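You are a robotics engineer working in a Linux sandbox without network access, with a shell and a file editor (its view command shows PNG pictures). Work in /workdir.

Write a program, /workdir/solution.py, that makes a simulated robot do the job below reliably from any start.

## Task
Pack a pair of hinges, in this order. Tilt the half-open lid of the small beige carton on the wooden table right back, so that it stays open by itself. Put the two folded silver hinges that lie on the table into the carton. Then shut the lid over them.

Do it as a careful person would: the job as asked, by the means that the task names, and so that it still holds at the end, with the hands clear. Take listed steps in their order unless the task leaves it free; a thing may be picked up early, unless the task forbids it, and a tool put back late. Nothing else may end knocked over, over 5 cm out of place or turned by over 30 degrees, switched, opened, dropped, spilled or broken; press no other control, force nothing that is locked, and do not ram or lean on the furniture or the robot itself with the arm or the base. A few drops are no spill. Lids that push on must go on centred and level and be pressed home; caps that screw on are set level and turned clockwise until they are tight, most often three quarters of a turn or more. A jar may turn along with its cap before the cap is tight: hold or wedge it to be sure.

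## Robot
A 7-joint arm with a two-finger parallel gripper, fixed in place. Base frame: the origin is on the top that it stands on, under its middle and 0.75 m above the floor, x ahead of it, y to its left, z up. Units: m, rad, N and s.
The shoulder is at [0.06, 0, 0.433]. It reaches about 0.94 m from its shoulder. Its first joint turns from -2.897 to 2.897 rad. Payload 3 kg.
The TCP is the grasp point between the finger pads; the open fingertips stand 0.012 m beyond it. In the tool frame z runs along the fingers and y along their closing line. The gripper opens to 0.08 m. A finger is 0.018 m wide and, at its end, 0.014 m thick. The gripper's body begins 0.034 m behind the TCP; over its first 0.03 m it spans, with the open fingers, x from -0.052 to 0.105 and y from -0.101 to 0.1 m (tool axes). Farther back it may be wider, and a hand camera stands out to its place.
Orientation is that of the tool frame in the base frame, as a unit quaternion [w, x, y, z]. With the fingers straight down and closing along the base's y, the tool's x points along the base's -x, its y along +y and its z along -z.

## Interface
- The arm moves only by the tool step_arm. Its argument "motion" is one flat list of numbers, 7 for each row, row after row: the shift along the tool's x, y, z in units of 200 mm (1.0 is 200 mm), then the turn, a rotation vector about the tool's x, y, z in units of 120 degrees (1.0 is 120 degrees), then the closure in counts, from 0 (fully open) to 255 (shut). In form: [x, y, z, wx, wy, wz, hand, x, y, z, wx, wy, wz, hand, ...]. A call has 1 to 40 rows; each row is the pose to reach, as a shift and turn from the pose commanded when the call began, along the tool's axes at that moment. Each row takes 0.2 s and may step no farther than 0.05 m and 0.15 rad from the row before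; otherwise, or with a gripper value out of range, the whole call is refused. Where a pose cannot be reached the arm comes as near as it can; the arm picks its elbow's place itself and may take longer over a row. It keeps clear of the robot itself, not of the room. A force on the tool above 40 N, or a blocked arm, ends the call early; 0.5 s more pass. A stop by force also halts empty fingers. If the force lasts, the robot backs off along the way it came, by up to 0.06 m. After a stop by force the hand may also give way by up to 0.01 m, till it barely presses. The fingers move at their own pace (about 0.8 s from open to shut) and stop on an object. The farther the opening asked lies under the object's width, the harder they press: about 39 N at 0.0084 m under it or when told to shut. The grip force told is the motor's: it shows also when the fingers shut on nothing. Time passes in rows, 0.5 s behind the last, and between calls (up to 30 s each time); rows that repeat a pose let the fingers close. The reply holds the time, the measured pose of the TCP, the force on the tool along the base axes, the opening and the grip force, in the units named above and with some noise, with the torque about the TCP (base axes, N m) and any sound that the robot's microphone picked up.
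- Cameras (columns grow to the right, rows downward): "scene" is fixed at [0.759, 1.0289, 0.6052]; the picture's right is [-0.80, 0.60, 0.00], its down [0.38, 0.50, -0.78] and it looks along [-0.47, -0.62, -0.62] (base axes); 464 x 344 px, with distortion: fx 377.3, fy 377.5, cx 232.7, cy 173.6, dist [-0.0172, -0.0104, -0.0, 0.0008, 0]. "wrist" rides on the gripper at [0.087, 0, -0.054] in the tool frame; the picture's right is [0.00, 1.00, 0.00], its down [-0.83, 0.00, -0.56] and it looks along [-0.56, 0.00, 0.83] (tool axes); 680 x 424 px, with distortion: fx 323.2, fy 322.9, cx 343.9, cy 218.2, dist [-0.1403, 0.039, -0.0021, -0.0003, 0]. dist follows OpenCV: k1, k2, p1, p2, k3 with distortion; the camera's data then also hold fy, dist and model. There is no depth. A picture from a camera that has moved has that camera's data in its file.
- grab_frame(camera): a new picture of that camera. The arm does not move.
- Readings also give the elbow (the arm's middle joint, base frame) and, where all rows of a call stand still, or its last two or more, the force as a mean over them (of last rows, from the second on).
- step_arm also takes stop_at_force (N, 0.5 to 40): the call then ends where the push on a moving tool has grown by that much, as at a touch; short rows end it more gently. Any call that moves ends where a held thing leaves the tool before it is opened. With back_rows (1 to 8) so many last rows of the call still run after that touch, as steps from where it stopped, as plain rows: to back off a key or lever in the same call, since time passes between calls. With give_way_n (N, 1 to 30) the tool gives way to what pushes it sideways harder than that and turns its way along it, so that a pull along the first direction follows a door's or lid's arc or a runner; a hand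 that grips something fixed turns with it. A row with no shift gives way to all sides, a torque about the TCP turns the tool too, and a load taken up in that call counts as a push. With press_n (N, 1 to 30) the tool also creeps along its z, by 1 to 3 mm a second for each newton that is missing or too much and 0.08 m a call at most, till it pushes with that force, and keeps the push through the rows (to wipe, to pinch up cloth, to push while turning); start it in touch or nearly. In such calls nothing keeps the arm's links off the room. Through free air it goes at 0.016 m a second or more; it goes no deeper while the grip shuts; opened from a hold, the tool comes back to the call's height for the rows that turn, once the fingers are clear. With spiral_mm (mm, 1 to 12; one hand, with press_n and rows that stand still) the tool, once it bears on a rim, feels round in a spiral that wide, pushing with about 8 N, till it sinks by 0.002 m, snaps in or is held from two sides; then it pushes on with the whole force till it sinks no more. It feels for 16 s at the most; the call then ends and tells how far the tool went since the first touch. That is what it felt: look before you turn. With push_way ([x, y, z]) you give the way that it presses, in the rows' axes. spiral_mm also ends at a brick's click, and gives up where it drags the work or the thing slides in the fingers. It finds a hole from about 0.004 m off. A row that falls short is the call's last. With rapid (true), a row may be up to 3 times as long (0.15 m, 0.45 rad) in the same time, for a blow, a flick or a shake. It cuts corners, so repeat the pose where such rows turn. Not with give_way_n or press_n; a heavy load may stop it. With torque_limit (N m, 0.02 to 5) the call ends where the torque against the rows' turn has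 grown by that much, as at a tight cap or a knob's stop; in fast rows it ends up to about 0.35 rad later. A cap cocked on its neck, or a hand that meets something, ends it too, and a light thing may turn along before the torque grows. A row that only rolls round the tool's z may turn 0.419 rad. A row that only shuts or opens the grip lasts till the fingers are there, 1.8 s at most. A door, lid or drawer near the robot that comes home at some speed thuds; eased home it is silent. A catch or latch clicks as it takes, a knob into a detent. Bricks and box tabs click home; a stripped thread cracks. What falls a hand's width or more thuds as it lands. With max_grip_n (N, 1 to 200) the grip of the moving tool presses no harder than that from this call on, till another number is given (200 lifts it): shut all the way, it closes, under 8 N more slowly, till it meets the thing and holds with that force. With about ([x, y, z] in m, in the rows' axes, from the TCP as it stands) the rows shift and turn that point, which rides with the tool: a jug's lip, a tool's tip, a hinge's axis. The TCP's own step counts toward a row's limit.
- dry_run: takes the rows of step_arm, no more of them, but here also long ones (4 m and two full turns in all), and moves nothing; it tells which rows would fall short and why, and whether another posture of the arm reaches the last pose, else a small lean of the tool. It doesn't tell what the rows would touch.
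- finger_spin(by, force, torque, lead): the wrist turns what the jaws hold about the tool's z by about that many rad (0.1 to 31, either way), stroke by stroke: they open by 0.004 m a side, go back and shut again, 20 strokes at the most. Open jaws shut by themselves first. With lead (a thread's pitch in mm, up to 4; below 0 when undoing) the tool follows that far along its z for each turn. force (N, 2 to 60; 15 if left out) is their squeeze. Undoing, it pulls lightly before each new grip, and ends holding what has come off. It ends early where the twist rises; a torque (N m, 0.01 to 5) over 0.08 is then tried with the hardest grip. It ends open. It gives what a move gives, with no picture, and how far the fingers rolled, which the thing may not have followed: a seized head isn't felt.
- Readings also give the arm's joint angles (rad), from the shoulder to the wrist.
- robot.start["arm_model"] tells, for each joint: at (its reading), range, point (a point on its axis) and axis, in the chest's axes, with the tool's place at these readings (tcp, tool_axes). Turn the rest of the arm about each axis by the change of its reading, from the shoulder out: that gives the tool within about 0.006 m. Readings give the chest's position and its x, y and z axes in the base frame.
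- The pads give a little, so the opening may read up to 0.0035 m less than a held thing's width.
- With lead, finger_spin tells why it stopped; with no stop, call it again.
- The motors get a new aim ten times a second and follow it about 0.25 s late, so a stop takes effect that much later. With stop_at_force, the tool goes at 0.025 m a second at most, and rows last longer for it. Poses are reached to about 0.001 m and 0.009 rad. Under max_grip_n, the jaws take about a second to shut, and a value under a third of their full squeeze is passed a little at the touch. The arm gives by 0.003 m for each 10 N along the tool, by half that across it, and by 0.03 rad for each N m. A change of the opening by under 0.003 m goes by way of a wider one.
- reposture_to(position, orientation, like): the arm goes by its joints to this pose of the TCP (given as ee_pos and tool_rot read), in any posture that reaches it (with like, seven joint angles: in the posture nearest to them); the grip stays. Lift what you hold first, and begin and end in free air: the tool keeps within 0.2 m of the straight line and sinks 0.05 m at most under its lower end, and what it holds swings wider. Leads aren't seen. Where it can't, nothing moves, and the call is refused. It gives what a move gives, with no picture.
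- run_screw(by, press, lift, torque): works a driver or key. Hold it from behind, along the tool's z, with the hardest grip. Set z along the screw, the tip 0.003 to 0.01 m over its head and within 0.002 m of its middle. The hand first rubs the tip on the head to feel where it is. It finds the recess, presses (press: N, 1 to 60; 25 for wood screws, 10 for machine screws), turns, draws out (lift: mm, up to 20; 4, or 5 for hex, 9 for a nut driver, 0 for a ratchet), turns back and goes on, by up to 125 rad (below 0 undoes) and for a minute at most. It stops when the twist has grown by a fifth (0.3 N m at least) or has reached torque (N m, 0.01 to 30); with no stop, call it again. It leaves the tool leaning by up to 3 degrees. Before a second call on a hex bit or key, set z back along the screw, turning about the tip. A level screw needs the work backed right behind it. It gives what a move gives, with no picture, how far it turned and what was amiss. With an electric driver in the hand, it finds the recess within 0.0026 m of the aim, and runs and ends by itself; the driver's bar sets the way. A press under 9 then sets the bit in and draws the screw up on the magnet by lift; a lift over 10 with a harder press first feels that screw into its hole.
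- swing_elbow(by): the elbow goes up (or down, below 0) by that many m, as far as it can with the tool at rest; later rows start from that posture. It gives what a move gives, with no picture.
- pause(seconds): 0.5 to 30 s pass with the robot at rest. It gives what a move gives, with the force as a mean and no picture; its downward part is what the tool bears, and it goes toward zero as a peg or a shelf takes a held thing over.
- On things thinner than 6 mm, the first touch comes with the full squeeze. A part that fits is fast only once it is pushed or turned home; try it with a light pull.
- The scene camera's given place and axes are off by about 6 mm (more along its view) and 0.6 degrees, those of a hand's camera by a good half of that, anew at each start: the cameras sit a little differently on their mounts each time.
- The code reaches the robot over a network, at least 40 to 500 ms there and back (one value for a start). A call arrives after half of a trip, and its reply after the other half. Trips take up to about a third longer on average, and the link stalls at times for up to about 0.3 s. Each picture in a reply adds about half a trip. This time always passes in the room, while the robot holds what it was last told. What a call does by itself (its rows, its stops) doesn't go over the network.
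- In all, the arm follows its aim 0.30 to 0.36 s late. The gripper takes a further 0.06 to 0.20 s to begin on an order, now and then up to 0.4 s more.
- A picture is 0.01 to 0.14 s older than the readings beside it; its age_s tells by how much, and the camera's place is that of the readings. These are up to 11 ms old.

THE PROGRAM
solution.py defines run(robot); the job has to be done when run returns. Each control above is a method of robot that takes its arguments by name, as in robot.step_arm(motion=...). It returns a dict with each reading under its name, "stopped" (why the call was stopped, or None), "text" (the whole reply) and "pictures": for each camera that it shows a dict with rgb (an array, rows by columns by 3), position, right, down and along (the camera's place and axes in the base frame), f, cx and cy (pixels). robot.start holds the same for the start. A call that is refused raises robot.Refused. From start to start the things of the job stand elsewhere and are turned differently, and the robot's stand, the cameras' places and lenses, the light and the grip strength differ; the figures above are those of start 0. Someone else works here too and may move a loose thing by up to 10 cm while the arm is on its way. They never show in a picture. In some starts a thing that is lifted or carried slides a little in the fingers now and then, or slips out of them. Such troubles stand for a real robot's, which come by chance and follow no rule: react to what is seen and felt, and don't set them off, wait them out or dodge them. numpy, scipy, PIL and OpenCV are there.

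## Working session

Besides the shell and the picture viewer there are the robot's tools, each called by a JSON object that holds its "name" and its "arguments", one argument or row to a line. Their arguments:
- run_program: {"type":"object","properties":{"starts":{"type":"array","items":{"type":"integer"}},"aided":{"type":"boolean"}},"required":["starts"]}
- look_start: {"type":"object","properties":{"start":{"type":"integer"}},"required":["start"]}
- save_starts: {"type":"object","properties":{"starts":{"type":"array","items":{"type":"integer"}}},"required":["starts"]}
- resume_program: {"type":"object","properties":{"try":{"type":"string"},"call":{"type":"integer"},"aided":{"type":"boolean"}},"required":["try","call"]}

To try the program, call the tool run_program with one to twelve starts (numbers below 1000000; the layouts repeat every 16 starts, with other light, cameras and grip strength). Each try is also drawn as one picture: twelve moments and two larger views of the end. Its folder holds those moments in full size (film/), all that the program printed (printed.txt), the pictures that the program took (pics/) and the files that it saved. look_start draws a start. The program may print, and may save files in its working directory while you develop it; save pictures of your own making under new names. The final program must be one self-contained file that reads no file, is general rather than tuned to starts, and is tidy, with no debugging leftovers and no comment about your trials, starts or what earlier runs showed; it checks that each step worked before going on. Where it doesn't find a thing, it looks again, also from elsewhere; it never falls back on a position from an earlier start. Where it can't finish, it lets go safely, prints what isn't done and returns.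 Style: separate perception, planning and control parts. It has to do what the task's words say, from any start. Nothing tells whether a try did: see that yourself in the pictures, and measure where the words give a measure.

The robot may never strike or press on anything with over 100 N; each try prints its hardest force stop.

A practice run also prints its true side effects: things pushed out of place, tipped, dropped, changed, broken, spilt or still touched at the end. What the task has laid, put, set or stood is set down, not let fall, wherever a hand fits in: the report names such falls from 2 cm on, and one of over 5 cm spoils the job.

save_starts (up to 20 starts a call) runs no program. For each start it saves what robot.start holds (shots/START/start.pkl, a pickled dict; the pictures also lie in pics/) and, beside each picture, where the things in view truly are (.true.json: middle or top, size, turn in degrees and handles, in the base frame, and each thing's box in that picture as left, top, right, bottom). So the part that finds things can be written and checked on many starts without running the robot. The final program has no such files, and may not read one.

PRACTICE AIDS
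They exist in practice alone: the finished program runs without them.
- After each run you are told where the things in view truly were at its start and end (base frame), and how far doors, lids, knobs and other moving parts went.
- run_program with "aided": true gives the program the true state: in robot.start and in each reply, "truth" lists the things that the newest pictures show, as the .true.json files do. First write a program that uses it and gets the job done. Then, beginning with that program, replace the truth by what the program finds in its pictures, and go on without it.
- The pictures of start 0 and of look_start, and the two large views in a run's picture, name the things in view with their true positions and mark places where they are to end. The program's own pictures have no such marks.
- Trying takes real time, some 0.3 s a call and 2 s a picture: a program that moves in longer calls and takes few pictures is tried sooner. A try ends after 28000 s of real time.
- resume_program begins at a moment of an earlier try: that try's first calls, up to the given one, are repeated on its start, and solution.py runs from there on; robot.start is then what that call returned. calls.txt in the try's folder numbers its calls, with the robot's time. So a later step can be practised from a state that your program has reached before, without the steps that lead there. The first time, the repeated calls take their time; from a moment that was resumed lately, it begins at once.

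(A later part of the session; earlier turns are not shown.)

{"name": "run_program", "arguments": {
  "starts": [1,2],
  "aided": true
}}

```text
start 1: the program crashed; ended at 1 s after 1 calls; force stops 0; side effects: none; picture: runs/012_start1/film.png
truly, at the start (base frame, m): carton lid middle [0.395, 0.312, 0.045], turned to 65.0 degrees (shut 0.0, open 150.0); butt hinge middle [0.561, 0.489, 0.003], turned 66.0 degrees; hinge carton top [0.389, 0.318, 0.001], turned -135.0 degrees; butt hinge middle [0.27, 0.301, 0.003], turned 125.0 degrees; hinge carton middle [0.389, 0.318, 0.014], turned -135.0 degrees; twin electrodes middle [0.525, -0.03, 0.135], slid to -0.0 (shut 0.0, open 0.031); hinge leaf middle [0.271, 0.299, 0.005], turned to 180.0 degrees (shut 180.0, open 0.0); hinge leaf middle [0.56, 0.487, 0.005], turned to 180.0 degrees (shut 180.0, open 0.0); welding shuttle middle [0.472, -0.033, 0.028], slid to 0.0 (shut 0.0, open 0.105)
truly, at the end (base frame, m): carton lid middle [0.395, 0.312, 0.045], turned to 65.0 degrees (shut 0.0, open 150.0); butt hinge middle [0.561, 0.489, 0.003], turned 66.0 degrees; hinge carton top [0.389, 0.318, 0.001], turned -135.0 degrees; butt hinge middle [0.27, 0.301, 0.003], turned 125.0 degrees; hinge carton middle [0.389, 0.318, 0.014], turned -135.0 degrees; twin electrodes middle [0.525, -0.03, 0.135], slid to -0.0 (shut 0.0, open 0.031); hinge leaf middle [0.271, 0.299, 0.005], turned to 180.0 degrees (shut 180.0, open 0.0); hinge leaf middle [0.56, 0.487, 0.005], turned to 180.0 degrees (shut 180.0, open 0.0); welding shuttle middle [0.472, -0.033, 0.028], slid to 0.0 (shut 0.0, open 0.105)
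truly, parts that move: carton lid turns from 0 (shut) to 150 (open) degrees: 65 at the start, 65 to 65 on the way, 65 at the end; twin electrodes slides from 0 (shut) to 31 (open) mm: -0 at the start, -0 to -0 on the way, -0 at the end; hinge leaf turns from 180 (shut) to 0 (open) degrees: 180 at the start, 180 to 180 on the way, 180 at the end; hinge leaf turns from 180 (shut) to 0 (open) degrees: 180 at the start, 180 to 180 on the way, 180 at the end; welding shuttle slides from 0 (shut) to 105 (open) mm: 0 at the start, 0 to 0 on the way, 0 at the end
Traceback (most recent call last):
  File "solution.py", line 1353, in run
    try: _run(_S[0])
         ~~~~^^^^^^^
  File "solution.py", line 1305, in run
    job.run()
    ~~~~~~~^^
  File "solution.py", line 973, in run
    self.repeat(self.find_carton, 4, "the carton was not found")
    ~~~~~~~~~~~^^^^^^^^^^^^^^^^^^^^^^^^^^^^^^^^^^^^^^^^^^^^^^^^^
  File "solution.py", line 985, in repeat
    if step():
       ~~~~^^
  File "solution.py", line 1343, in f
    r=g(*a,**k)
  File "solution.py", line 1044, in find_carton
    for high_views, carton, hinges in self.surveys(self.carton and self.carton.place):
                                      ~~~~~~~~~~~~^^^^^^^^^^^^^^^^^^^^^^^^^^^^^^^^^^^
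  File "solution.py", line 1033, in surveys
    for place in self.search_places(near):
                 ~~~~~~~~~~~~~~~~~~^^^^^^
  File "solution.py", line 1020, in search_places
    scene = View(self.arm.picture("scene"))
                 ~~~~~~~~~~~~~~~~^^^^^^^^^
  File "solution.py", line 947, in picture
    self._note(reading)
    ~~~~~~~~~~^^^^^^^^^
  File "solution.py", line 870, in _note
    w, x, y, z = reading["tool_rot"]
                 ~~~~~~~^^^^^^^^^^^^
KeyError: 'tool_rot'

start 2: the program crashed; ended at 1 s after 1 calls; force stops 0; side effects: none; picture: runs/012_start2/film.png
truly, at the start (base frame, m): carton lid middle [0.501, 0.418, 0.045], turned to 65.0 degrees (shut 0.0, open 150.0); butt hinge middle [0.545, 0.572, 0.003], turned 128.0 degrees; hinge carton top [0.495, 0.424, 0.001], turned -135.0 degrees; butt hinge middle [0.262, 0.278, 0.003], turned 22.0 degrees; hinge leaf middle [0.26, 0.277, 0.005], turned to 180.0 degrees (shut 180.0, open 0.0); hinge carton middle [0.495, 0.424, 0.014], turned -135.0 degrees
truly, at the end (base frame, m): carton lid middle [0.501, 0.418, 0.045], turned to 65.0 degrees (shut 0.0, open 150.0); butt hinge middle [0.545, 0.572, 0.003], turned 128.0 degrees; hinge carton top [0.495, 0.424, 0.001], turned -135.0 degrees; butt hinge middle [0.262, 0.278, 0.003], turned 22.0 degrees; hinge leaf middle [0.26, 0.277, 0.005], turned to 180.0 degrees (shut 180.0, open 0.0); hinge carton middle [0.495, 0.424, 0.014], turned -135.0 degrees
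truly, parts that move: carton lid turns from 0 (shut) to 150 (open) degrees: 65 at the start, 65 to 65 on the way, 65 at the end; hinge leaf turns from 180 (shut) to 0 (open) degrees: 180 at the start, 180 to 180 on the way, 180 at the end
Traceback (most recent call last):
  File "solution.py", line 1353, in run
    try: _run(_S[0])
         ~~~~^^^^^^^
  File "solution.py", line 1305, in run
    job.run()
    ~~~~~~~^^
  File "solution.py", line 973, in run
    self.repeat(self.find_carton, 4, "the carton was not found")
    ~~~~~~~~~~~^^^^^^^^^^^^^^^^^^^^^^^^^^^^^^^^^^^^^^^^^^^^^^^^^
  File "solution.py", line 985, in repeat
    if step():
       ~~~~^^
  File "solution.py", line 1343, in f
    r=g(*a,**k)
  File "solution.py", line 1044, in find_carton
    for high_views, carton, hinges in self.surveys(self.carton and self.carton.place):
                                      ~~~~~~~~~~~~^^^^^^^^^^^^^^^^^^^^^^^^^^^^^^^^^^^
  File "solution.py", line 1033, in surveys
    for place in self.search_places(near):
                 ~~~~~~~~~~~~~~~~~~^^^^^^
  File "solution.py", line 1020, in search_places
    scene = View(self.arm.picture("scene"))
                 ~~~~~~~~~~~~~~~~^^^^^^^^^
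  File "solution.py", line 947, in picture
    self._note(reading)
    ~~~~~~~~~~^^^^^^^^^
  File "solution.py", line 870, in _note
    w, x, y, z = reading["tool_rot"]
                 ~~~~~~~^^^^^^^^^^^^
KeyError: 'tool_rot'
```

```bash
cd /workdir && ls && wc -l src/*.py dev/*.py && cat src/0_head.py && cat src/3_ctl.py
```

```text
dev
pics
runs
shots
solution.py
src
start0
   227 src/0_head.py
   348 src/1_perception.py
   273 src/2_plan.py
   100 src/3_ctl.py
   364 src/4_job.py
    63 dev/cam.py
    20 dev/e1.py
    24 dev/e2.py
    42 dev/e3.py
    64 dev/e4.py
    63 dev/e5.py
    28 dev/e6.py
    54 dev/e7.py
    49 dev/e8.py
   310 dev/edit1.py
    34 dev/lib.py
    47 dev/lib0.py
    10 dev/mont.py
     8 dev/show.py
    42 dev/spy.py
    22 dev/summ.py
    23 dev/t1.py
    15 dev/t10.py
    22 dev/t11.py
    17 dev/t12.py
    17 dev/t13.py
    17 dev/t14.py
    27 dev/t15.py
    23 dev/t2.py
    14 dev/t3.py
     8 dev/t4.py
    19 dev/t5.py
    12 dev/t6.py
    10 dev/t7.py
    19 dev/t8.py
    12 dev/t9.py
  2447 total
"""Pack two folded hinges: open the carton's lid, lay the hinges in, shut the lid.

The file has five parts: shapes, perception, planning, control and the job itself.
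Lengths are in metres and angles in radians, in the robot's base frame; the table is z = 0.
"""
from contextlib import suppress
from copy import copy
from dataclasses import astuple, dataclass, replace
from itertools import combinations, islice, product

import cv2
import numpy as np
from scipy.optimize import least_squares, minimize
from scipy.spatial.transform import Rotation

rad = np.radians
UP = np.array([0.0, 0.0, 1.0])
SHOULDER = np.array([0.06, 0.0, 0.433])


class Trouble(Exception):
    """A step that cannot be finished."""


# ======================================================================================
# Shapes
# ======================================================================================

HINGE_HALF = np.array([0.0375, 0.0104, 0.0026])
LEAF_LENGTH, KNUCKLE = 0.0194, 0.0026
CARTON_HALF_LENGTH, CARTON_HALF_WIDTH, CARTON_HEIGHT, CARD = 0.0475, 0.017, 0.027, 0.0015
LID_LENGTH, LID_STOP = 0.035, rad(150)
FLAP_RADIUS, FLAP_DEPTH, FLAP_HALF_LENGTH = 0.0322, 0.0075, 0.0427

FINGER_TIP, FINGER_HALF_WIDTH, FINGER_THICKNESS, MAX_OPENING = 0.012, 0.009, 0.014, 0.08
CAMERA_PLACE, CAMERA_SLANT = np.array([0.087, 0.0, -0.054]), rad(34.3)


def level(angle):
    """The level unit vector that points at this angle."""
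    return np.array([np.cos(angle), np.sin(angle), 0.0])


def bearing(vector):
    return float(np.arctan2(vector[1], vector[0]))


def turn(rotation_vector):
    return cv2.Rodrigues(np.asarray(rotation_vector, float))[0]


def turn_between(first, second):
    """The rotation vector from one set of axes to another, along the first."""
    return Rotation.from_matrix(first.T @ second).as_rotvec()


def gap(first, second):
    """The distance between two places, seen from above."""
    return float(np.hypot(first[0] - second[0], first[1] - second[1]))


@dataclass(frozen=True)
class Pose:
    """A place and three axes (the columns of a rotation matrix)."""
    place: np.ndarray
    axes: np.ndarray

    def outer(self, points):
        return self.place + np.asarray(points) @ self.axes.T

    def inner(self, points):
        return (np.asarray(points) - self.place) @ self.axes

    def shifted(self, shift):
        return Pose(self.place + shift, self.axes)

    def backed(self, distance):
        return self.shifted(-distance * self.axes[:, 2])

    def carrying(self, pose):
        return Pose(self.outer(pose.place), self.axes @ pose.axes)

    def holding(self, pose):
        return Pose(self.inner(pose.place), self.axes.T @ pose.axes)


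CORNERS = np.array([[x, y, z] for x in (-1, 1) for y in (-1, 1) for z in (-1, 1)], float)
EDGES = np.array([(i, i | bit) for i in range(8) for bit in (1, 2, 4) if not i & bit])


@dataclass(frozen=True)
class Box:
    pose: Pose
    half: np.ndarray

    @staticmethod
    def spanning(frame, low, high):
        low, high = np.array(low, float), np.array(high, float)
        return Box(Pose(frame.outer((low + high) / 2), frame.axes), np.abs(high - low) / 2)

    def grown(self, margin):
        return Box(self.pose, np.maximum(self.half + margin, 0))

    def corners(self):
        return self.pose.outer(CORNERS * self.half)

    def outline(self, spacing=0.003):
        """Points along all twelve edges."""
        return np.vstack([np.linspace(a, b, 2 + int(np.linalg.norm(b - a) / spacing))
                          for a, b in self.corners()[EDGES]])

    def distance(self, points):
        """Signed distances of points from the box."""
        beyond = np.abs(self.pose.inner(points)) - self.half
        return np.linalg.norm(np.maximum(beyond, 0), axis=-1) + np.minimum(beyond.max(-1), 0)


BASE = Pose(np.zeros(3), np.eye(3))
STAND = Box.spanning(BASE, [-0.25, -0.125, 0.06], [0.15, 0.212, 0.105])


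def level_pose(x, y, z, yaw):
    return Pose(np.array([x, y, z]), turn(UP * yaw))


def hinge_box(pose):
    """A folded hinge: its x runs along the knuckle, its z through the leaves."""
    return Box(pose, HINGE_HALF)


def finger_boxes(tool, opening):
    steps = [(FINGER_TIP, -0.007, FINGER_THICKNESS), (-0.007, -0.02, 0.022), (-0.02, -0.034, 0.028)]
    return [Box.spanning(tool, [-FINGER_HALF_WIDTH, side * opening / 2, front],
                         [FINGER_HALF_WIDTH, side * (opening / 2 + thickness), back])
            for front, back, thickness in steps for side in (-1, 1)]


def finger_shades(tool, opening):
    """Boxes that cover all that the hand's camera sees of the fingers and their links."""
    links = [Box.spanning(tool, [-0.012, side * (opening / 2 + inner), front], [0.013, side * (opening / 2 + outer), back])
             for inner, outer, front, back in ((0.002, 0.03, -0.008, -0.02), (0.005, 0.05, -0.018, -0.04))
             for side in (-1, 1)]
    return [box.grown(0.0012) for box in finger_boxes(tool, opening)] + links


def palm_boxes(tool):
    return [Box.spanning(tool, [-0.052, -0.045, -0.2], [0.045, 0.045, -0.034]),
            Box.spanning(tool, [-0.033, -0.103, -0.1], [0.033, 0.103, -0.034]),
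            Box.spanning(tool, [0.03, -0.028, -0.11], [0.112, 0.028, -0.034])]


@dataclass(frozen=True)
class Hinge:
    """A hinge at rest, with its x along the knuckle. Its leaves gape by an angle, and it lies on
    one of them or stands on both like a roof."""
    x: float
    y: float
    yaw: float
    gape: float = 0.0
    roof: bool = False

    @property
    def place(self):
        return np.array([self.x, self.y, 0.0])

    @property
    def frame(self):
        return level_pose(self.x, self.y, KNUCKLE, self.yaw)

    @property
    def folded(self):
        return self.gape < rad(14) and not self.roof

    def _leaves(self, knuckle):
        first, (a, b, _) = (-(np.pi + self.gape) / 2 if self.roof else 0.0), HINGE_HALF
        return [Box.spanning(Pose(knuckle.place, knuckle.axes @ turn([angle, 0, 0])),
                             [-a, LEAF_LENGTH - 2 * b, 0], [a, LEAF_LENGTH, side * KNUCKLE])
                for angle, side in ((first, -1), (first + self.gape, 1))]

    def knuckle_frame(self):
        corners = np.vstack([leaf.corners() for leaf in self._leaves(BASE)])
        low, high = corners.min(0), corners.max(0)
        return self.frame.carrying(Pose(np.array([0, -(low[1] + high[1]) / 2, -low[2] - KNUCKLE]), BASE.axes))

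    def boxes(self):
        return self._leaves(self.knuckle_frame()) if self.gape or self.roof else [hinge_box(self.frame)]


@dataclass(frozen=True)
class Carton:
    """The carton: its x runs along the lid's fold and its y from the fold to the front."""
    x: float
    y: float
    yaw: float
    lid: float

    @property
    def frame(self):
        return level_pose(self.x, self.y, 0.0, self.yaw)

    @property
    def place(self):
        return np.array([self.x, self.y, 0.0])

    def shifted(self, shift):
        return replace(self, x=self.x + shift[0], y=self.y + shift[1])

    def lid_frame(self, angle=None):
        """At the fold: y runs out along the lid and z through its printed face."""
        fold = np.array([0.0, -CARTON_HALF_WIDTH - CARD / 2, CARTON_HEIGHT])
        return self.frame.carrying(Pose(fold, turn([self.lid if angle is None else angle, 0, 0])))

    def body_box(self):
        a, b = CARTON_HALF_LENGTH, CARTON_HALF_WIDTH
        return Box.spanning(self.frame, [-a, -b, 0], [a, b, CARTON_HEIGHT])

    def mouth(self):
        a, b = CARTON_HALF_LENGTH - CARD, CARTON_HALF_WIDTH - CARD
        return Box.spanning(self.frame, [-a, -b, CARTON_HEIGHT], [a, b, CARTON_HEIGHT])

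    def lid_boxes(self):
        lid, a, f = self.lid_frame(), CARTON_HALF_LENGTH, FLAP_HALF_LENGTH
        return [Box.spanning(lid, [-a, 0, 0], [a, LID_LENGTH, CARD]),
                Box.spanning(lid, [-f, FLAP_RADIUS - CARD / 2, -FLAP_DEPTH], [f, FLAP_RADIUS + CARD / 2, 0])]

    def boxes(self):
        return [self.body_box()] + self.lid_boxes()


# ======================================================================================
# Control
# ======================================================================================

class Interrupted(Exception):
    """A move that ended before its last pose."""


class Arm:
    """Moves the hand through poses given in the base frame."""

    def __init__(self, robot):
        self.robot = robot
        self.closure = 0.0
        self._note(robot.start)
        self.aim = self.pose

    def _note(self, reading):
        self.reading = reading
        w, x, y, z = reading["tool_rot"]
        self.pose = Pose(np.array(reading["ee_pos"], float), Rotation.from_quat([x, y, z, w]).as_matrix())

    @property
    def opening(self):
        return float(self.reading["gripper_width"])

    def _rows(self, poses):
        return [float(value) for pose in poses for value in (
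            *self.aim.inner(pose.place) / 0.2, *turn_between(self.aim.axes, pose.axes) / rad(120), self.closure)]

    def _steps(self, poses, step):
        steps, last = [], self.aim
        for pose in poses:
            shift, rotation = pose.place - last.place, turn_between(last.axes, pose.axes)
            count = 1 + int(max(np.linalg.norm(shift) / step, np.linalg.norm(rotation) / 0.14))
            steps += [Pose(last.place + shift * k / count, last.axes @ turn(rotation * k / count))
                      for k in range(1, count + 1)]
            last = pose
        return steps

    def move(self, poses, step=0.04, rest=1, bearing_down=False, **options):
        """Go through the poses. In free air the next move starts from the measured pose, which takes
        out the servo's error; while bearing down on something it starts from the commanded one."""
        steps = self._steps(poses, step)
        steps += steps[-1:] * rest
        while steps:
            turned = np.array([np.linalg.norm(turn_between(self.aim.axes, p.axes)) for p in steps[:40]])
            count = int(np.argmax(turned > 2.8)) or len(turned)
            part, steps = steps[:count], steps[count:]
            self._note(self.robot.step_arm(motion=self._rows(part), **options))
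            self.aim = part[-1]
            astray = (np.linalg.norm(self.pose.place - self.aim.place) > 0.008
                      or np.linalg.norm(turn_between(self.pose.axes, self.aim.axes)) > 0.04)
            if self.reading["stopped"] or astray:
                self.aim = self.pose
                raise Interrupted(self.reading["stopped"] or "the arm fell short")
        if not bearing_down:
            self.aim = self.pose

    def go(self, pose, height=TRAVEL_HEIGHT):
        self.move(travel(self.pose, pose, height))

    def settle(self, pose, tolerance=0.0007):
        """Take out what is left between the hand and a pose in free air."""
        for _ in range(2):
            if np.linalg.norm(self.pose.place - pose.place) > tolerance:
                self.move([pose], step=0.005)

    def touch_down(self, pose, force, guarded=0.006):
        """Come down to a pose, the last of the way slowly and only until the hand meets something.
        Returns the height that was left."""
        if self.pose.place[2] > pose.place[2] + guarded + 0.002:
            self.move([pose.shifted(guarded * UP)], step=0.012)
            self.settle(pose.shifted(guarded * UP))
        try:
            self.move([pose], step=0.003, bearing_down=True, stop_at_force=force)
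        except Interrupted:
            pass
        return self.pose.place[2] - pose.place[2]

    def press_along(self, poses, force):
        """Bear down with a steady force, and keep it through the poses."""
        down = [float(value) for value in -UP @ self.aim.axes]
        self.move(poses[:1] * 5 + poses, step=0.005, bearing_down=True, press_n=force, push_way=down)

    def set_fingers(self, opening):
        """The opening for the moves to come."""
        self.closure = float(np.clip(255 * (1 - opening / MAX_OPENING), 0, 255))

    def grip(self, opening, force=200, rest=3):
        """Move the fingers alone."""
        self.set_fingers(opening)
        self.move([self.aim], rest=rest, bearing_down=True, max_grip_n=force)

    def picture(self, camera):
        reading = self.robot.grab_frame(camera=camera)
        self._note(reading)
        return reading["pictures"][camera]
```

```bash
cd /workdir && cat src/4_job.py && cat dev/spy.py dev/build.sh
```

```text
# ======================================================================================
# The job
# ======================================================================================

LID_OPEN, LID_SHUT = rad(141), rad(4)
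HELD_WIDTH = (0.017, 0.025)


class Job:
    """Each step looks, acts and is tried again until a new look shows that it is done."""

    def __init__(self, robot):
        self.arm = Arm(robot)
        self.mount = None
        self.carton = None
        self.hinges = []
        self.packed = 0
        self.fallen = False
        self.picked_at = None
        self.done = []

    def run(self):
        self.repeat(self.find_carton, 4, "the carton was not found")
        self.repeat(self.open_lid, 8, "the lid is not tilted right back")
        self.done.append("open the lid")
        self.repeat(self.pack_hinge, 16, "a hinge could not be put into the carton")
        if self.packed >= 2:
            self.done.append("put both hinges in")
        self.repeat(self.shut_lid, 5, "the lid is not shut")
        self.done.append("shut the lid")

    def repeat(self, step, tries, failure):
        for _ in range(tries):
            try:
                if step():
                    return
            except Interrupted as reason:
                print(f"Trying again: {reason}")
                self.let_go()
        raise Trouble(failure)

    def let_go(self):
        """Put a held hinge back, free the fingers and rise."""
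        arm, place, self.picked_at = self.arm, self.picked_at, None
        with suppress(Interrupted):
            if place is not None and self.holds_hinge():
                arm.go(hover_over(place, 0.04))
                arm.touch_down(place, 5, guarded=0.035)
            elif place is not None:
                self.note_fall()
        with suppress(Interrupted):
            if arm.opening > 0.002:
                arm.grip(min(arm.opening + 0.012, MAX_OPENING))
            arm.move([hover_over(arm.pose, max(0.02, TRAVEL_HEIGHT - arm.pose.place[2]))], step=0.015, max_grip_n=200)

    # Looking

    def look(self, pose=None, height=TRAVEL_HEIGHT):
        if pose is not None:
            self.arm.go(pose, height)
        view = View(self.arm.picture("wrist"))
        if self.mount is not None:
            view.correct(self.mount)
        return view.without(finger_shades(self.arm.pose, self.arm.opening))

    def search_places(self, near):
        """Where to look: the given place, what the scene camera hints at, then all round its middle."""
        if near is not None:
            yield near
        scene = View(self.arm.picture("scene"))
        hinges = [hinge.place for hinge in hinges_in(scene, 0.78)[:2]]
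        cartons = [np.array([x, y, 0.0]) for x, y, _ in carton_spots(scene)]
        middle = scene.on_table(scene.middle[None])[0]
        focus = np.mean(hinges, 0) if hinges and near is None else middle
        places = [focus] + hinges + sorted(cartons, key=lambda place: gap(place, focus))[:2]
        places += [middle + 0.25 * level(azimuth(middle) + quarter * np.pi / 2) for quarter in range(4)]
        for count, place in enumerate(places):
            if 0.15 < gap(place, SHOULDER) < 0.95 and all(gap(place, other) > 0.08 for other in places[:count]):
                yield place

    def surveys(self, near=None):
        """Look down on one place after another, and give the views, the carton and the loose hinges."""
        for place in self.search_places(near):
            twist = rad(90 if twist_of(self.arm.pose) < np.pi else 270)
            with suppress(Interrupted):
                views = [self.look(pose, SURVEY_HEIGHT) for pose in survey_poses(place, twist)]
                carton, hinges = things_on_table(views, 0.62 if self.fallen else 0.82)
                box = (carton or self.carton).body_box() if carton or self.carton else STAND
                yield views, carton, [hinge for hinge in hinges if box.distance(hinge.frame.place) > 0]

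    def find_carton(self):
        """Find the carton from above and measure it from three sides. The first time, these views
        also tell how the camera sits on the hand."""
        for high_views, carton, hinges in self.surveys(self.carton and self.carton.place):
            if carton:
                break
        else:
            return False
        if self.picked_at is None:
            self.hinges = hinges[:2 - self.packed]
        twists = sorted(rad([90, 180, 270]), key=lambda twist: abs(twist - twist_of(self.arm.pose)))
        views = [self.look(view_pose(carton.place + 0.02 * UP, azimuth(carton.place) + twist, distance, lean))
                 for twist, distance, lean in zip(twists, (0.24, 0.2, 0.2), (0.0, 0.2, 0.1))]
        if self.mount is None:
            self.mount = mount_error(high_views + views, carton.place)
            for view in views:
                view.correct(self.mount)
        self.carton, agreement = fit_carton(views, [carton] + carton_guesses(carton.x, carton.y, carton.yaw))
        return agreement > 0.75

    def update_carton(self, view, lid_known=True):
        """Measure the carton anew, seeking it if it is gone. Returns whether it is where it was."""
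        last, carton = self.carton, carton_in(view, self.carton, lid_known)
        if carton is None:
            self.repeat(self.find_carton, 3, "the carton was lost from sight")
        else:
            self.carton = carton
        if self.carton.lid > LID_OPEN:
            self.carton = replace(self.carton, lid=LID_STOP)
        return carton is not None and gap(carton.place, last.place) < 0.008 and np.cos(carton.yaw - last.yaw) > 0.99

    def measure_lid(self):
        """The lid's angle, from a view that is aimed at the carton."""
        for _ in range(3):
            if self.update_carton(self.look(lid_view(self.carton)), lid_known=False):
                break
        return self.carton.lid

    # The lid

    def open_lid(self):
        self.arm.set_fingers(PINCH_OPENING)
        angle = self.measure_lid()
        if angle < rad(48):
            raise Trouble("the lid is too low for the fingers to take it")
        if angle < rad(108):
            self.swing_lid()
        elif angle < LID_OPEN:
            self.press_lid()
        return angle >= LID_OPEN

    def swing_lid(self):
        """The empty carton is lighter than its fold is stiff, so the pinched lid is also pressed down
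        to keep the carton standing."""
        arm = self.arm
        if not self.update_carton(self.look(pinch_arc(self.carton)[0].backed(0.035))):
            return
        arc = pinch_arc(self.carton)
        arm.move([arc[0].backed(0.022)], step=0.01)
        arm.move(arc[:1], step=0.006, stop_at_force=5)
        arm.settle(arc[0])
        arm.grip(0.0, force=8, rest=5)
        if 0.004 < arm.opening < 0.013:
            arm.press_along(arc, 4)
        arm.grip(0.02)
        arm.move([within_reach(arm.pose.backed(0.035))])

    def press_lid(self):
        arc = flap_press_arc(self.carton)
        self.arm.set_fingers(0.0)
        self.arm.go(hover_over(arc[0], 0.012))
        self.arm.move(arc, step=0.004)

    def shut_lid(self):
        arm = self.arm
        arm.set_fingers(0.0)
        if self.measure_lid() < LID_SHUT:
            return True
        if self.update_carton(self.look(hover_over(shutting_arc(self.carton)[0], 0.06))):
            arc = shutting_arc(self.carton)
            arm.move([hover_over(arc[0], 0.02), arc[0]], step=0.012)
            arm.settle(arc[0])
            arm.move(arc[1:-1], step=0.005, bearing_down=True)
            arm.touch_down(arc[-1].shifted(-0.002 * UP), 4)
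        return False

    # The hinges

    def obstacles(self):
        return self.carton.boxes() + [STAND] + [box for hinge in self.hinges[1:] for box in hinge.boxes()]

    def holds_hinge(self):
        return HELD_WIDTH[0] < self.arm.opening < HELD_WIDTH[1] and self.arm.closure > 250

    def note_fall(self):
        """A hinge left the fingers: it is sought next, under the hand."""
        self.fallen = True
        self.hinges.insert(0, Hinge(*self.arm.pose.outer([0.03, 0, 0])[:2], bearing(self.arm.pose.axes[:, 0])))

    def pack_hinge(self):
        """One step toward having the next hinge in the carton. Returns True when none is left."""
        if not self.hinges and (self.packed >= 2 or not self.find_hinges()):
            return True
        view = self.sight_hinge()
        if view is None:
            return False
        hinge = self.hinges[0]
        if not hinge.folded:
            self.fold(hinge)
        elif choices := pick_choices(hinge, self.obstacles()):
            markings = self.pick(*choices[0])
            if markings:
                self.lay_in(markings)
        else:
            self.drag(hinge)
        return False

    def find_hinges(self):
        for _, _, hinges in self.surveys(self.carton.place):
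            if hinges:
                self.hinges = hinges[:2 - self.packed]
                return True
        return False

    def sight_hinge(self):
        """Bring the next hinge and the carton up to date from nearby. Returns the view, or None if the
        hinge is gone."""
        last, others = self.hinges[0], self.hinges[1:]
        heading = handy_heading(last.place, last.yaw)
        self.arm.set_fingers(PICK_OPENING)
        view = self.look(view_pose(last.place, heading, 0.28, rad(25)))
        self.carton = carton_in(view, self.carton, lid_known=True) or self.carton
        seen = [hinge for hinge in hinges_in(view, 0.62 if self.fallen else 0.8)
                if gap(hinge.place, last.place) < 0.16 and self.carton.body_box().distance(hinge.frame.place) > 0
                and all(gap(hinge.place, other.place) > 0.02 for other in others)]
        if seen:
            hinge = min(seen, key=lambda hinge: gap(hinge.place, last.place))
            self.hinges[0] = self.inspect(hinge) if self.fallen else hinge
        if not seen or self.hinges[0] is None:
            self.hinges.pop(0)
            if self.fallen:
                self.count_packed()
            return None
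        return view

    def inspect(self, hinge):
        """A fall may have spread the leaves: measure the hinge from three sides."""
        heading = handy_heading(hinge.place, hinge.yaw)
        views = [self.look(view_pose(hinge.place, heading + aside, 0.18)) for aside in rad([-55, 55, 0])]
        hinge, agreement = fit_hinge(views, hinge, may_gape=True)
        return hinge if agreement > 0.6 else None

    def count_packed(self):
        """Count the hinges in the carton by the height of their stack."""
        heading = handy_heading(self.carton.place, self.carton.yaw)
        views = [self.look(view_pose(self.carton.place, heading, 0.19, lean)) for lean in rad([0, 40])]
        self.update_carton(views[1])
        if steel_on(views[1], self.carton)[0] > 4e-4:
            self.packed = max(self.packed, 1 if stack_height(views, self.carton) < CARD + 3 * KNUCKLE else 2)

    def fold(self, hinge):
        arm = self.arm
        if hinge.roof or hinge.gape > rad(160):
            pose = squeeze_pose(hinge)
            arm.set_fingers(0.055)
            arm.go(hover_over(pose, 0.04))
            arm.touch_down(pose, 5, guarded=0.03)
            arm.grip(0.0, force=8, rest=8)
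            arm.grip(0.045)
            arm.move([pose.shifted(0.012 * UP), pose.shifted(0.012 * UP + 0.025 * pose.axes[:, 1])], step=0.005)
        else:
            arc = folding_arc(hinge)
            arm.set_fingers(0.0)
            arm.go(hover_over(arc[0], 0.035))
            arm.touch_down(arc[0], 5, guarded=0.02)
            arm.move(arc[1:-1], step=0.004, bearing_down=True)
            arm.touch_down(arc[-1], 4)

    def drag(self, hinge):
        """Slide a hinge that the fingers can't take to where they can."""
        view = self.look(view_pose(hinge.place, azimuth(hinge.place) + rad(270), 0.33, rad(30)))
        path = drag_path(hinge, self.obstacles(), bare_table(view, hinge))
        if path is None:
            raise Trouble("a hinge lies where the fingers can't get at it")
        self.arm.set_fingers(0.0)
        self.arm.go(within_reach(path[0].backed(0.04), margin=0.0))
        self.arm.move([path[0].backed(0.008)], step=0.01)
        if abs(self.arm.touch_down(path[0].shifted(-0.001 * UP), 3, guarded=0.01)) < 0.004:
            self.arm.press_along(path, 4)
            end = path[-1].carrying(path[0].holding(hinge.frame))
            self.hinges[0] = Hinge(*end.place[:2], bearing(end.axes[:, 0]))
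        self.arm.move([within_reach(self.arm.pose.backed(0.03), margin=0.0)], step=0.01)

    def pick(self, heading, lean):
        """Grip the next hinge. Returns its markings, or None if it isn't in the fingers."""
        arm, last = self.arm, self.hinges[0]
        arm.set_fingers(PICK_OPENING)
        hinge, agreement = fit_hinge([self.look(hover_over(pick_pose(last, heading, lean), 0.05))], last)
        if agreement < 0.8 or gap(hinge.place, last.place) > 0.008:
            return None
        pose = pick_pose(hinge, heading, lean)
        arm.move([hover_over(pose, 0.025)], step=0.015)
        if arm.touch_down(pose, 6, guarded=0.008) > 0.0025:
            return None
        arm.grip(0.0)
        view = self.look()
        hinge, agreement = fit_hinge([view], hinge)
        if agreement < 0.8 or not self.holds_hinge():
            self.let_go()
            return None
        self.hinges.pop(0)
        self.picked_at = pose
        along = hinge.yaw if np.cos(hinge.yaw - heading) > 0 else hinge.yaw + np.pi
        return Markings(view, arm.pose, arm.pose.holding(Pose(hinge.frame.place, tool_axes(along))))

    def check_carry(self, markings):
        """Measure the carried hinge and the carton. Returns the hinge's pose in the tool's frame."""
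        view = self.look()
        if not self.holds_hinge():
            raise Interrupted("the hinge left the fingers")
        held, _ = markings.follow(view, self.arm.pose)
        self.update_carton(view.without([hinge_box(self.arm.pose.carrying(held)).grown(0.002)]))
        return held

    def lay_in(self, markings):
        arm, held = self.arm, markings.held
        floor = CARD + 0.001 + 2 * KNUCKLE * self.packed
        arm.move([hover_over(self.picked_at, 0.02)], step=0.01)
        pose = best_placing(self.carton, held, floor, arm.pose)
        for _ in range(5):
            if pose is None:
                break
            arm.go(hover_over(pose, 0.06))
            held = self.check_carry(markings)
            aimed, pose = pose, best_placing(self.carton, held, floor, arm.pose)
            if pose is None or gap(pose.place, aimed.place) > 0.012 or pose.axes[:, 0] @ aimed.axes[:, 0] < 0.97:
                continue
            if arm.touch_down(pose, 4, guarded=0.034) < 0.007:
                toe = arm.pose.carrying(self.check_carry(markings)).outer([HINGE_HALF[0], 0, 0])
                if np.all(np.abs(self.carton.frame.inner(toe)) < [0.047, 0.0055, 0.022]):
                    return self.release(pose)
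            arm.move([hover_over(arm.pose, 0.04)], step=0.012)
        raise Interrupted("the hinge could not be brought into the carton")

    def release(self, pose):
        """Let the hinge's heel down and see that all of it lies inside."""
        self.arm.grip(RELEASE_OPENING)
        self.picked_at = None
        self.arm.move([hover_over(pose, 0.04)], step=0.015)
        view = self.look(view_pose(self.carton.place + 0.01 * UP, bearing(pose.axes[:, 0]), 0.18, rad(15)))
        self.update_carton(view)
        inside, outside = steel_on(view, self.carton)
        beside = [hinge for hinge in hinges_in(view, 0.62) if 0 < self.carton.body_box().distance(hinge.frame.place) < 0.08
                  and all(gap(hinge.place, other.place) > 0.02 for other in self.hinges)]
        if inside > 4e-4 and outside < 1e-4 and not beside:
            self.packed += 1
        else:
            self.fallen = True
            self.hinges.insert(0, beside[0] if beside else Hinge(self.carton.x, self.carton.y, self.carton.yaw))


def run(robot):
    job = Job(robot)
    try:
        job.run()
    except (Trouble, robot.Refused) as reason:
        print(f"Stopped: {reason}.")
    with suppress(Interrupted, robot.Refused):
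        job.let_go()
        job.arm.move([hover_over(job.arm.pose, 0.08)])
    left = [step for step in ("open the lid", "put both hinges in", "shut the lid") if step not in job.done]
    print("Not done: " + ", ".join(left) + "." if left else "Both hinges are in the carton and its lid is shut.")


import pickle as _pickle, time as _time, builtins as _b
_LOG=[]
def _note(*a): _b.print(*a,file=open('notes.txt','a'))
def _fmt(x):
    if isinstance(x,Carton): return 'C(%.4f,%.4f,%.1f,lid %.1f)'%(x.x,x.y,np.degrees(x.yaw)%360,np.degrees(x.lid))
    if isinstance(x,Hinge): return 'H(%.4f,%.4f,%.1f%s)'%(x.x,x.y,np.degrees(x.yaw)%180,(' gape %.0f roof %d'%(np.degrees(x.gape),x.roof)) if x.gape or x.roof else '')
    if isinstance(x,Pose): return 'P(%.4f,%.4f,%.4f p%.0f)'%(*x.place,np.degrees(np.arcsin(x.axes[2,0])))
    if isinstance(x,(tuple,list)): return '['+' '.join(_fmt(y) for y in x[:6])+']'
    if isinstance(x,(float,np.floating)): return '%.3g'%x
    if isinstance(x,np.ndarray): return str(np.round(x*1000,1))
    return str(x) if x is None or isinstance(x,(bool,int,np.bool_)) else type(x).__name__
class _Spy:
    def __init__(s,r): s.r=r; s.start=r.start; s.Refused=r.Refused; s.last=r.start; s.n=0; _LOG.append(('start',{},r.start))
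    def __getattr__(s,k):
        def f(**kw):
            d=getattr(s.r,k)(**kw); s.last=d; s.n+=1; _LOG.append((k,kw,d))
            if d.get('stopped'): _note('      ! call',s.n,d['stopped'][:70],d['contact_force'])
            for l in d['text'].split('\n'):
                if 'sound' in l or 'thud' in l: _note('      ! call',s.n,l[:100])
            if k=='grab_frame' and 'truth' in d and kw['camera']=='wrist':
                T=d['truth']; _note('      truth',s.n,[(t['top'][:2],t['yaw']%360-180) for t in T if t['name']=='hinge carton' and 'top' in t],[t['now'] for t in T if t['name']=='carton lid'],[(t['centre'],(t['yaw']+90)%180,t['tilt']) for t in T if t['name']=='butt hinge'],[t['now'] for t in T if t['name']=='hinge leaf' and t['now']<178] or '')
            return d
        return f
_S=[None]
def _trace(owner,name,pre=False):
    g=getattr(owner,name) if owner else globals()[name]
    def f(*a,**k):
        if pre: _note('%s  (call %d, t=%.0f)'%(name,_S[0].n,_S[0].last['time']))
        r=g(*a,**k)
        if not pre: _note('   ',name,_fmt(r))
        return r
    setattr(owner,name,f) if owner else globals().__setitem__(name,f)
for _n in ('find_carton','swing_lid','press_lid','shut_lid','sight_hinge','fold','drag','pick','lay_in','release','let_go','count_packed','find_hinges'): _trace(Job,_n,True)
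for _n in ('things_on_table','mount_error','carton_in','steel_on','stack_height','pick_choices'): _trace(None,_n) if _n!='pick_choices' else None
_trace(Job,'inspect'); _trace(Markings,'follow'); _trace(Arm,'touch_down')
_run=run
def run(robot):
    _S[0]=_Spy(robot)
    try: _run(_S[0])
    finally: _pickle.dump(_LOG,open('calls.pkl','wb'))
#!/bin/sh
cd /workdir; cat src/0_head.py src/1_perception.py src/2_plan.py src/3_ctl.py src/4_job.py $@ > solution.py; python -m pyflakes solution.py 2>/dev/null; python -c "import ast;ast.parse(open('solution.py').read())"
```

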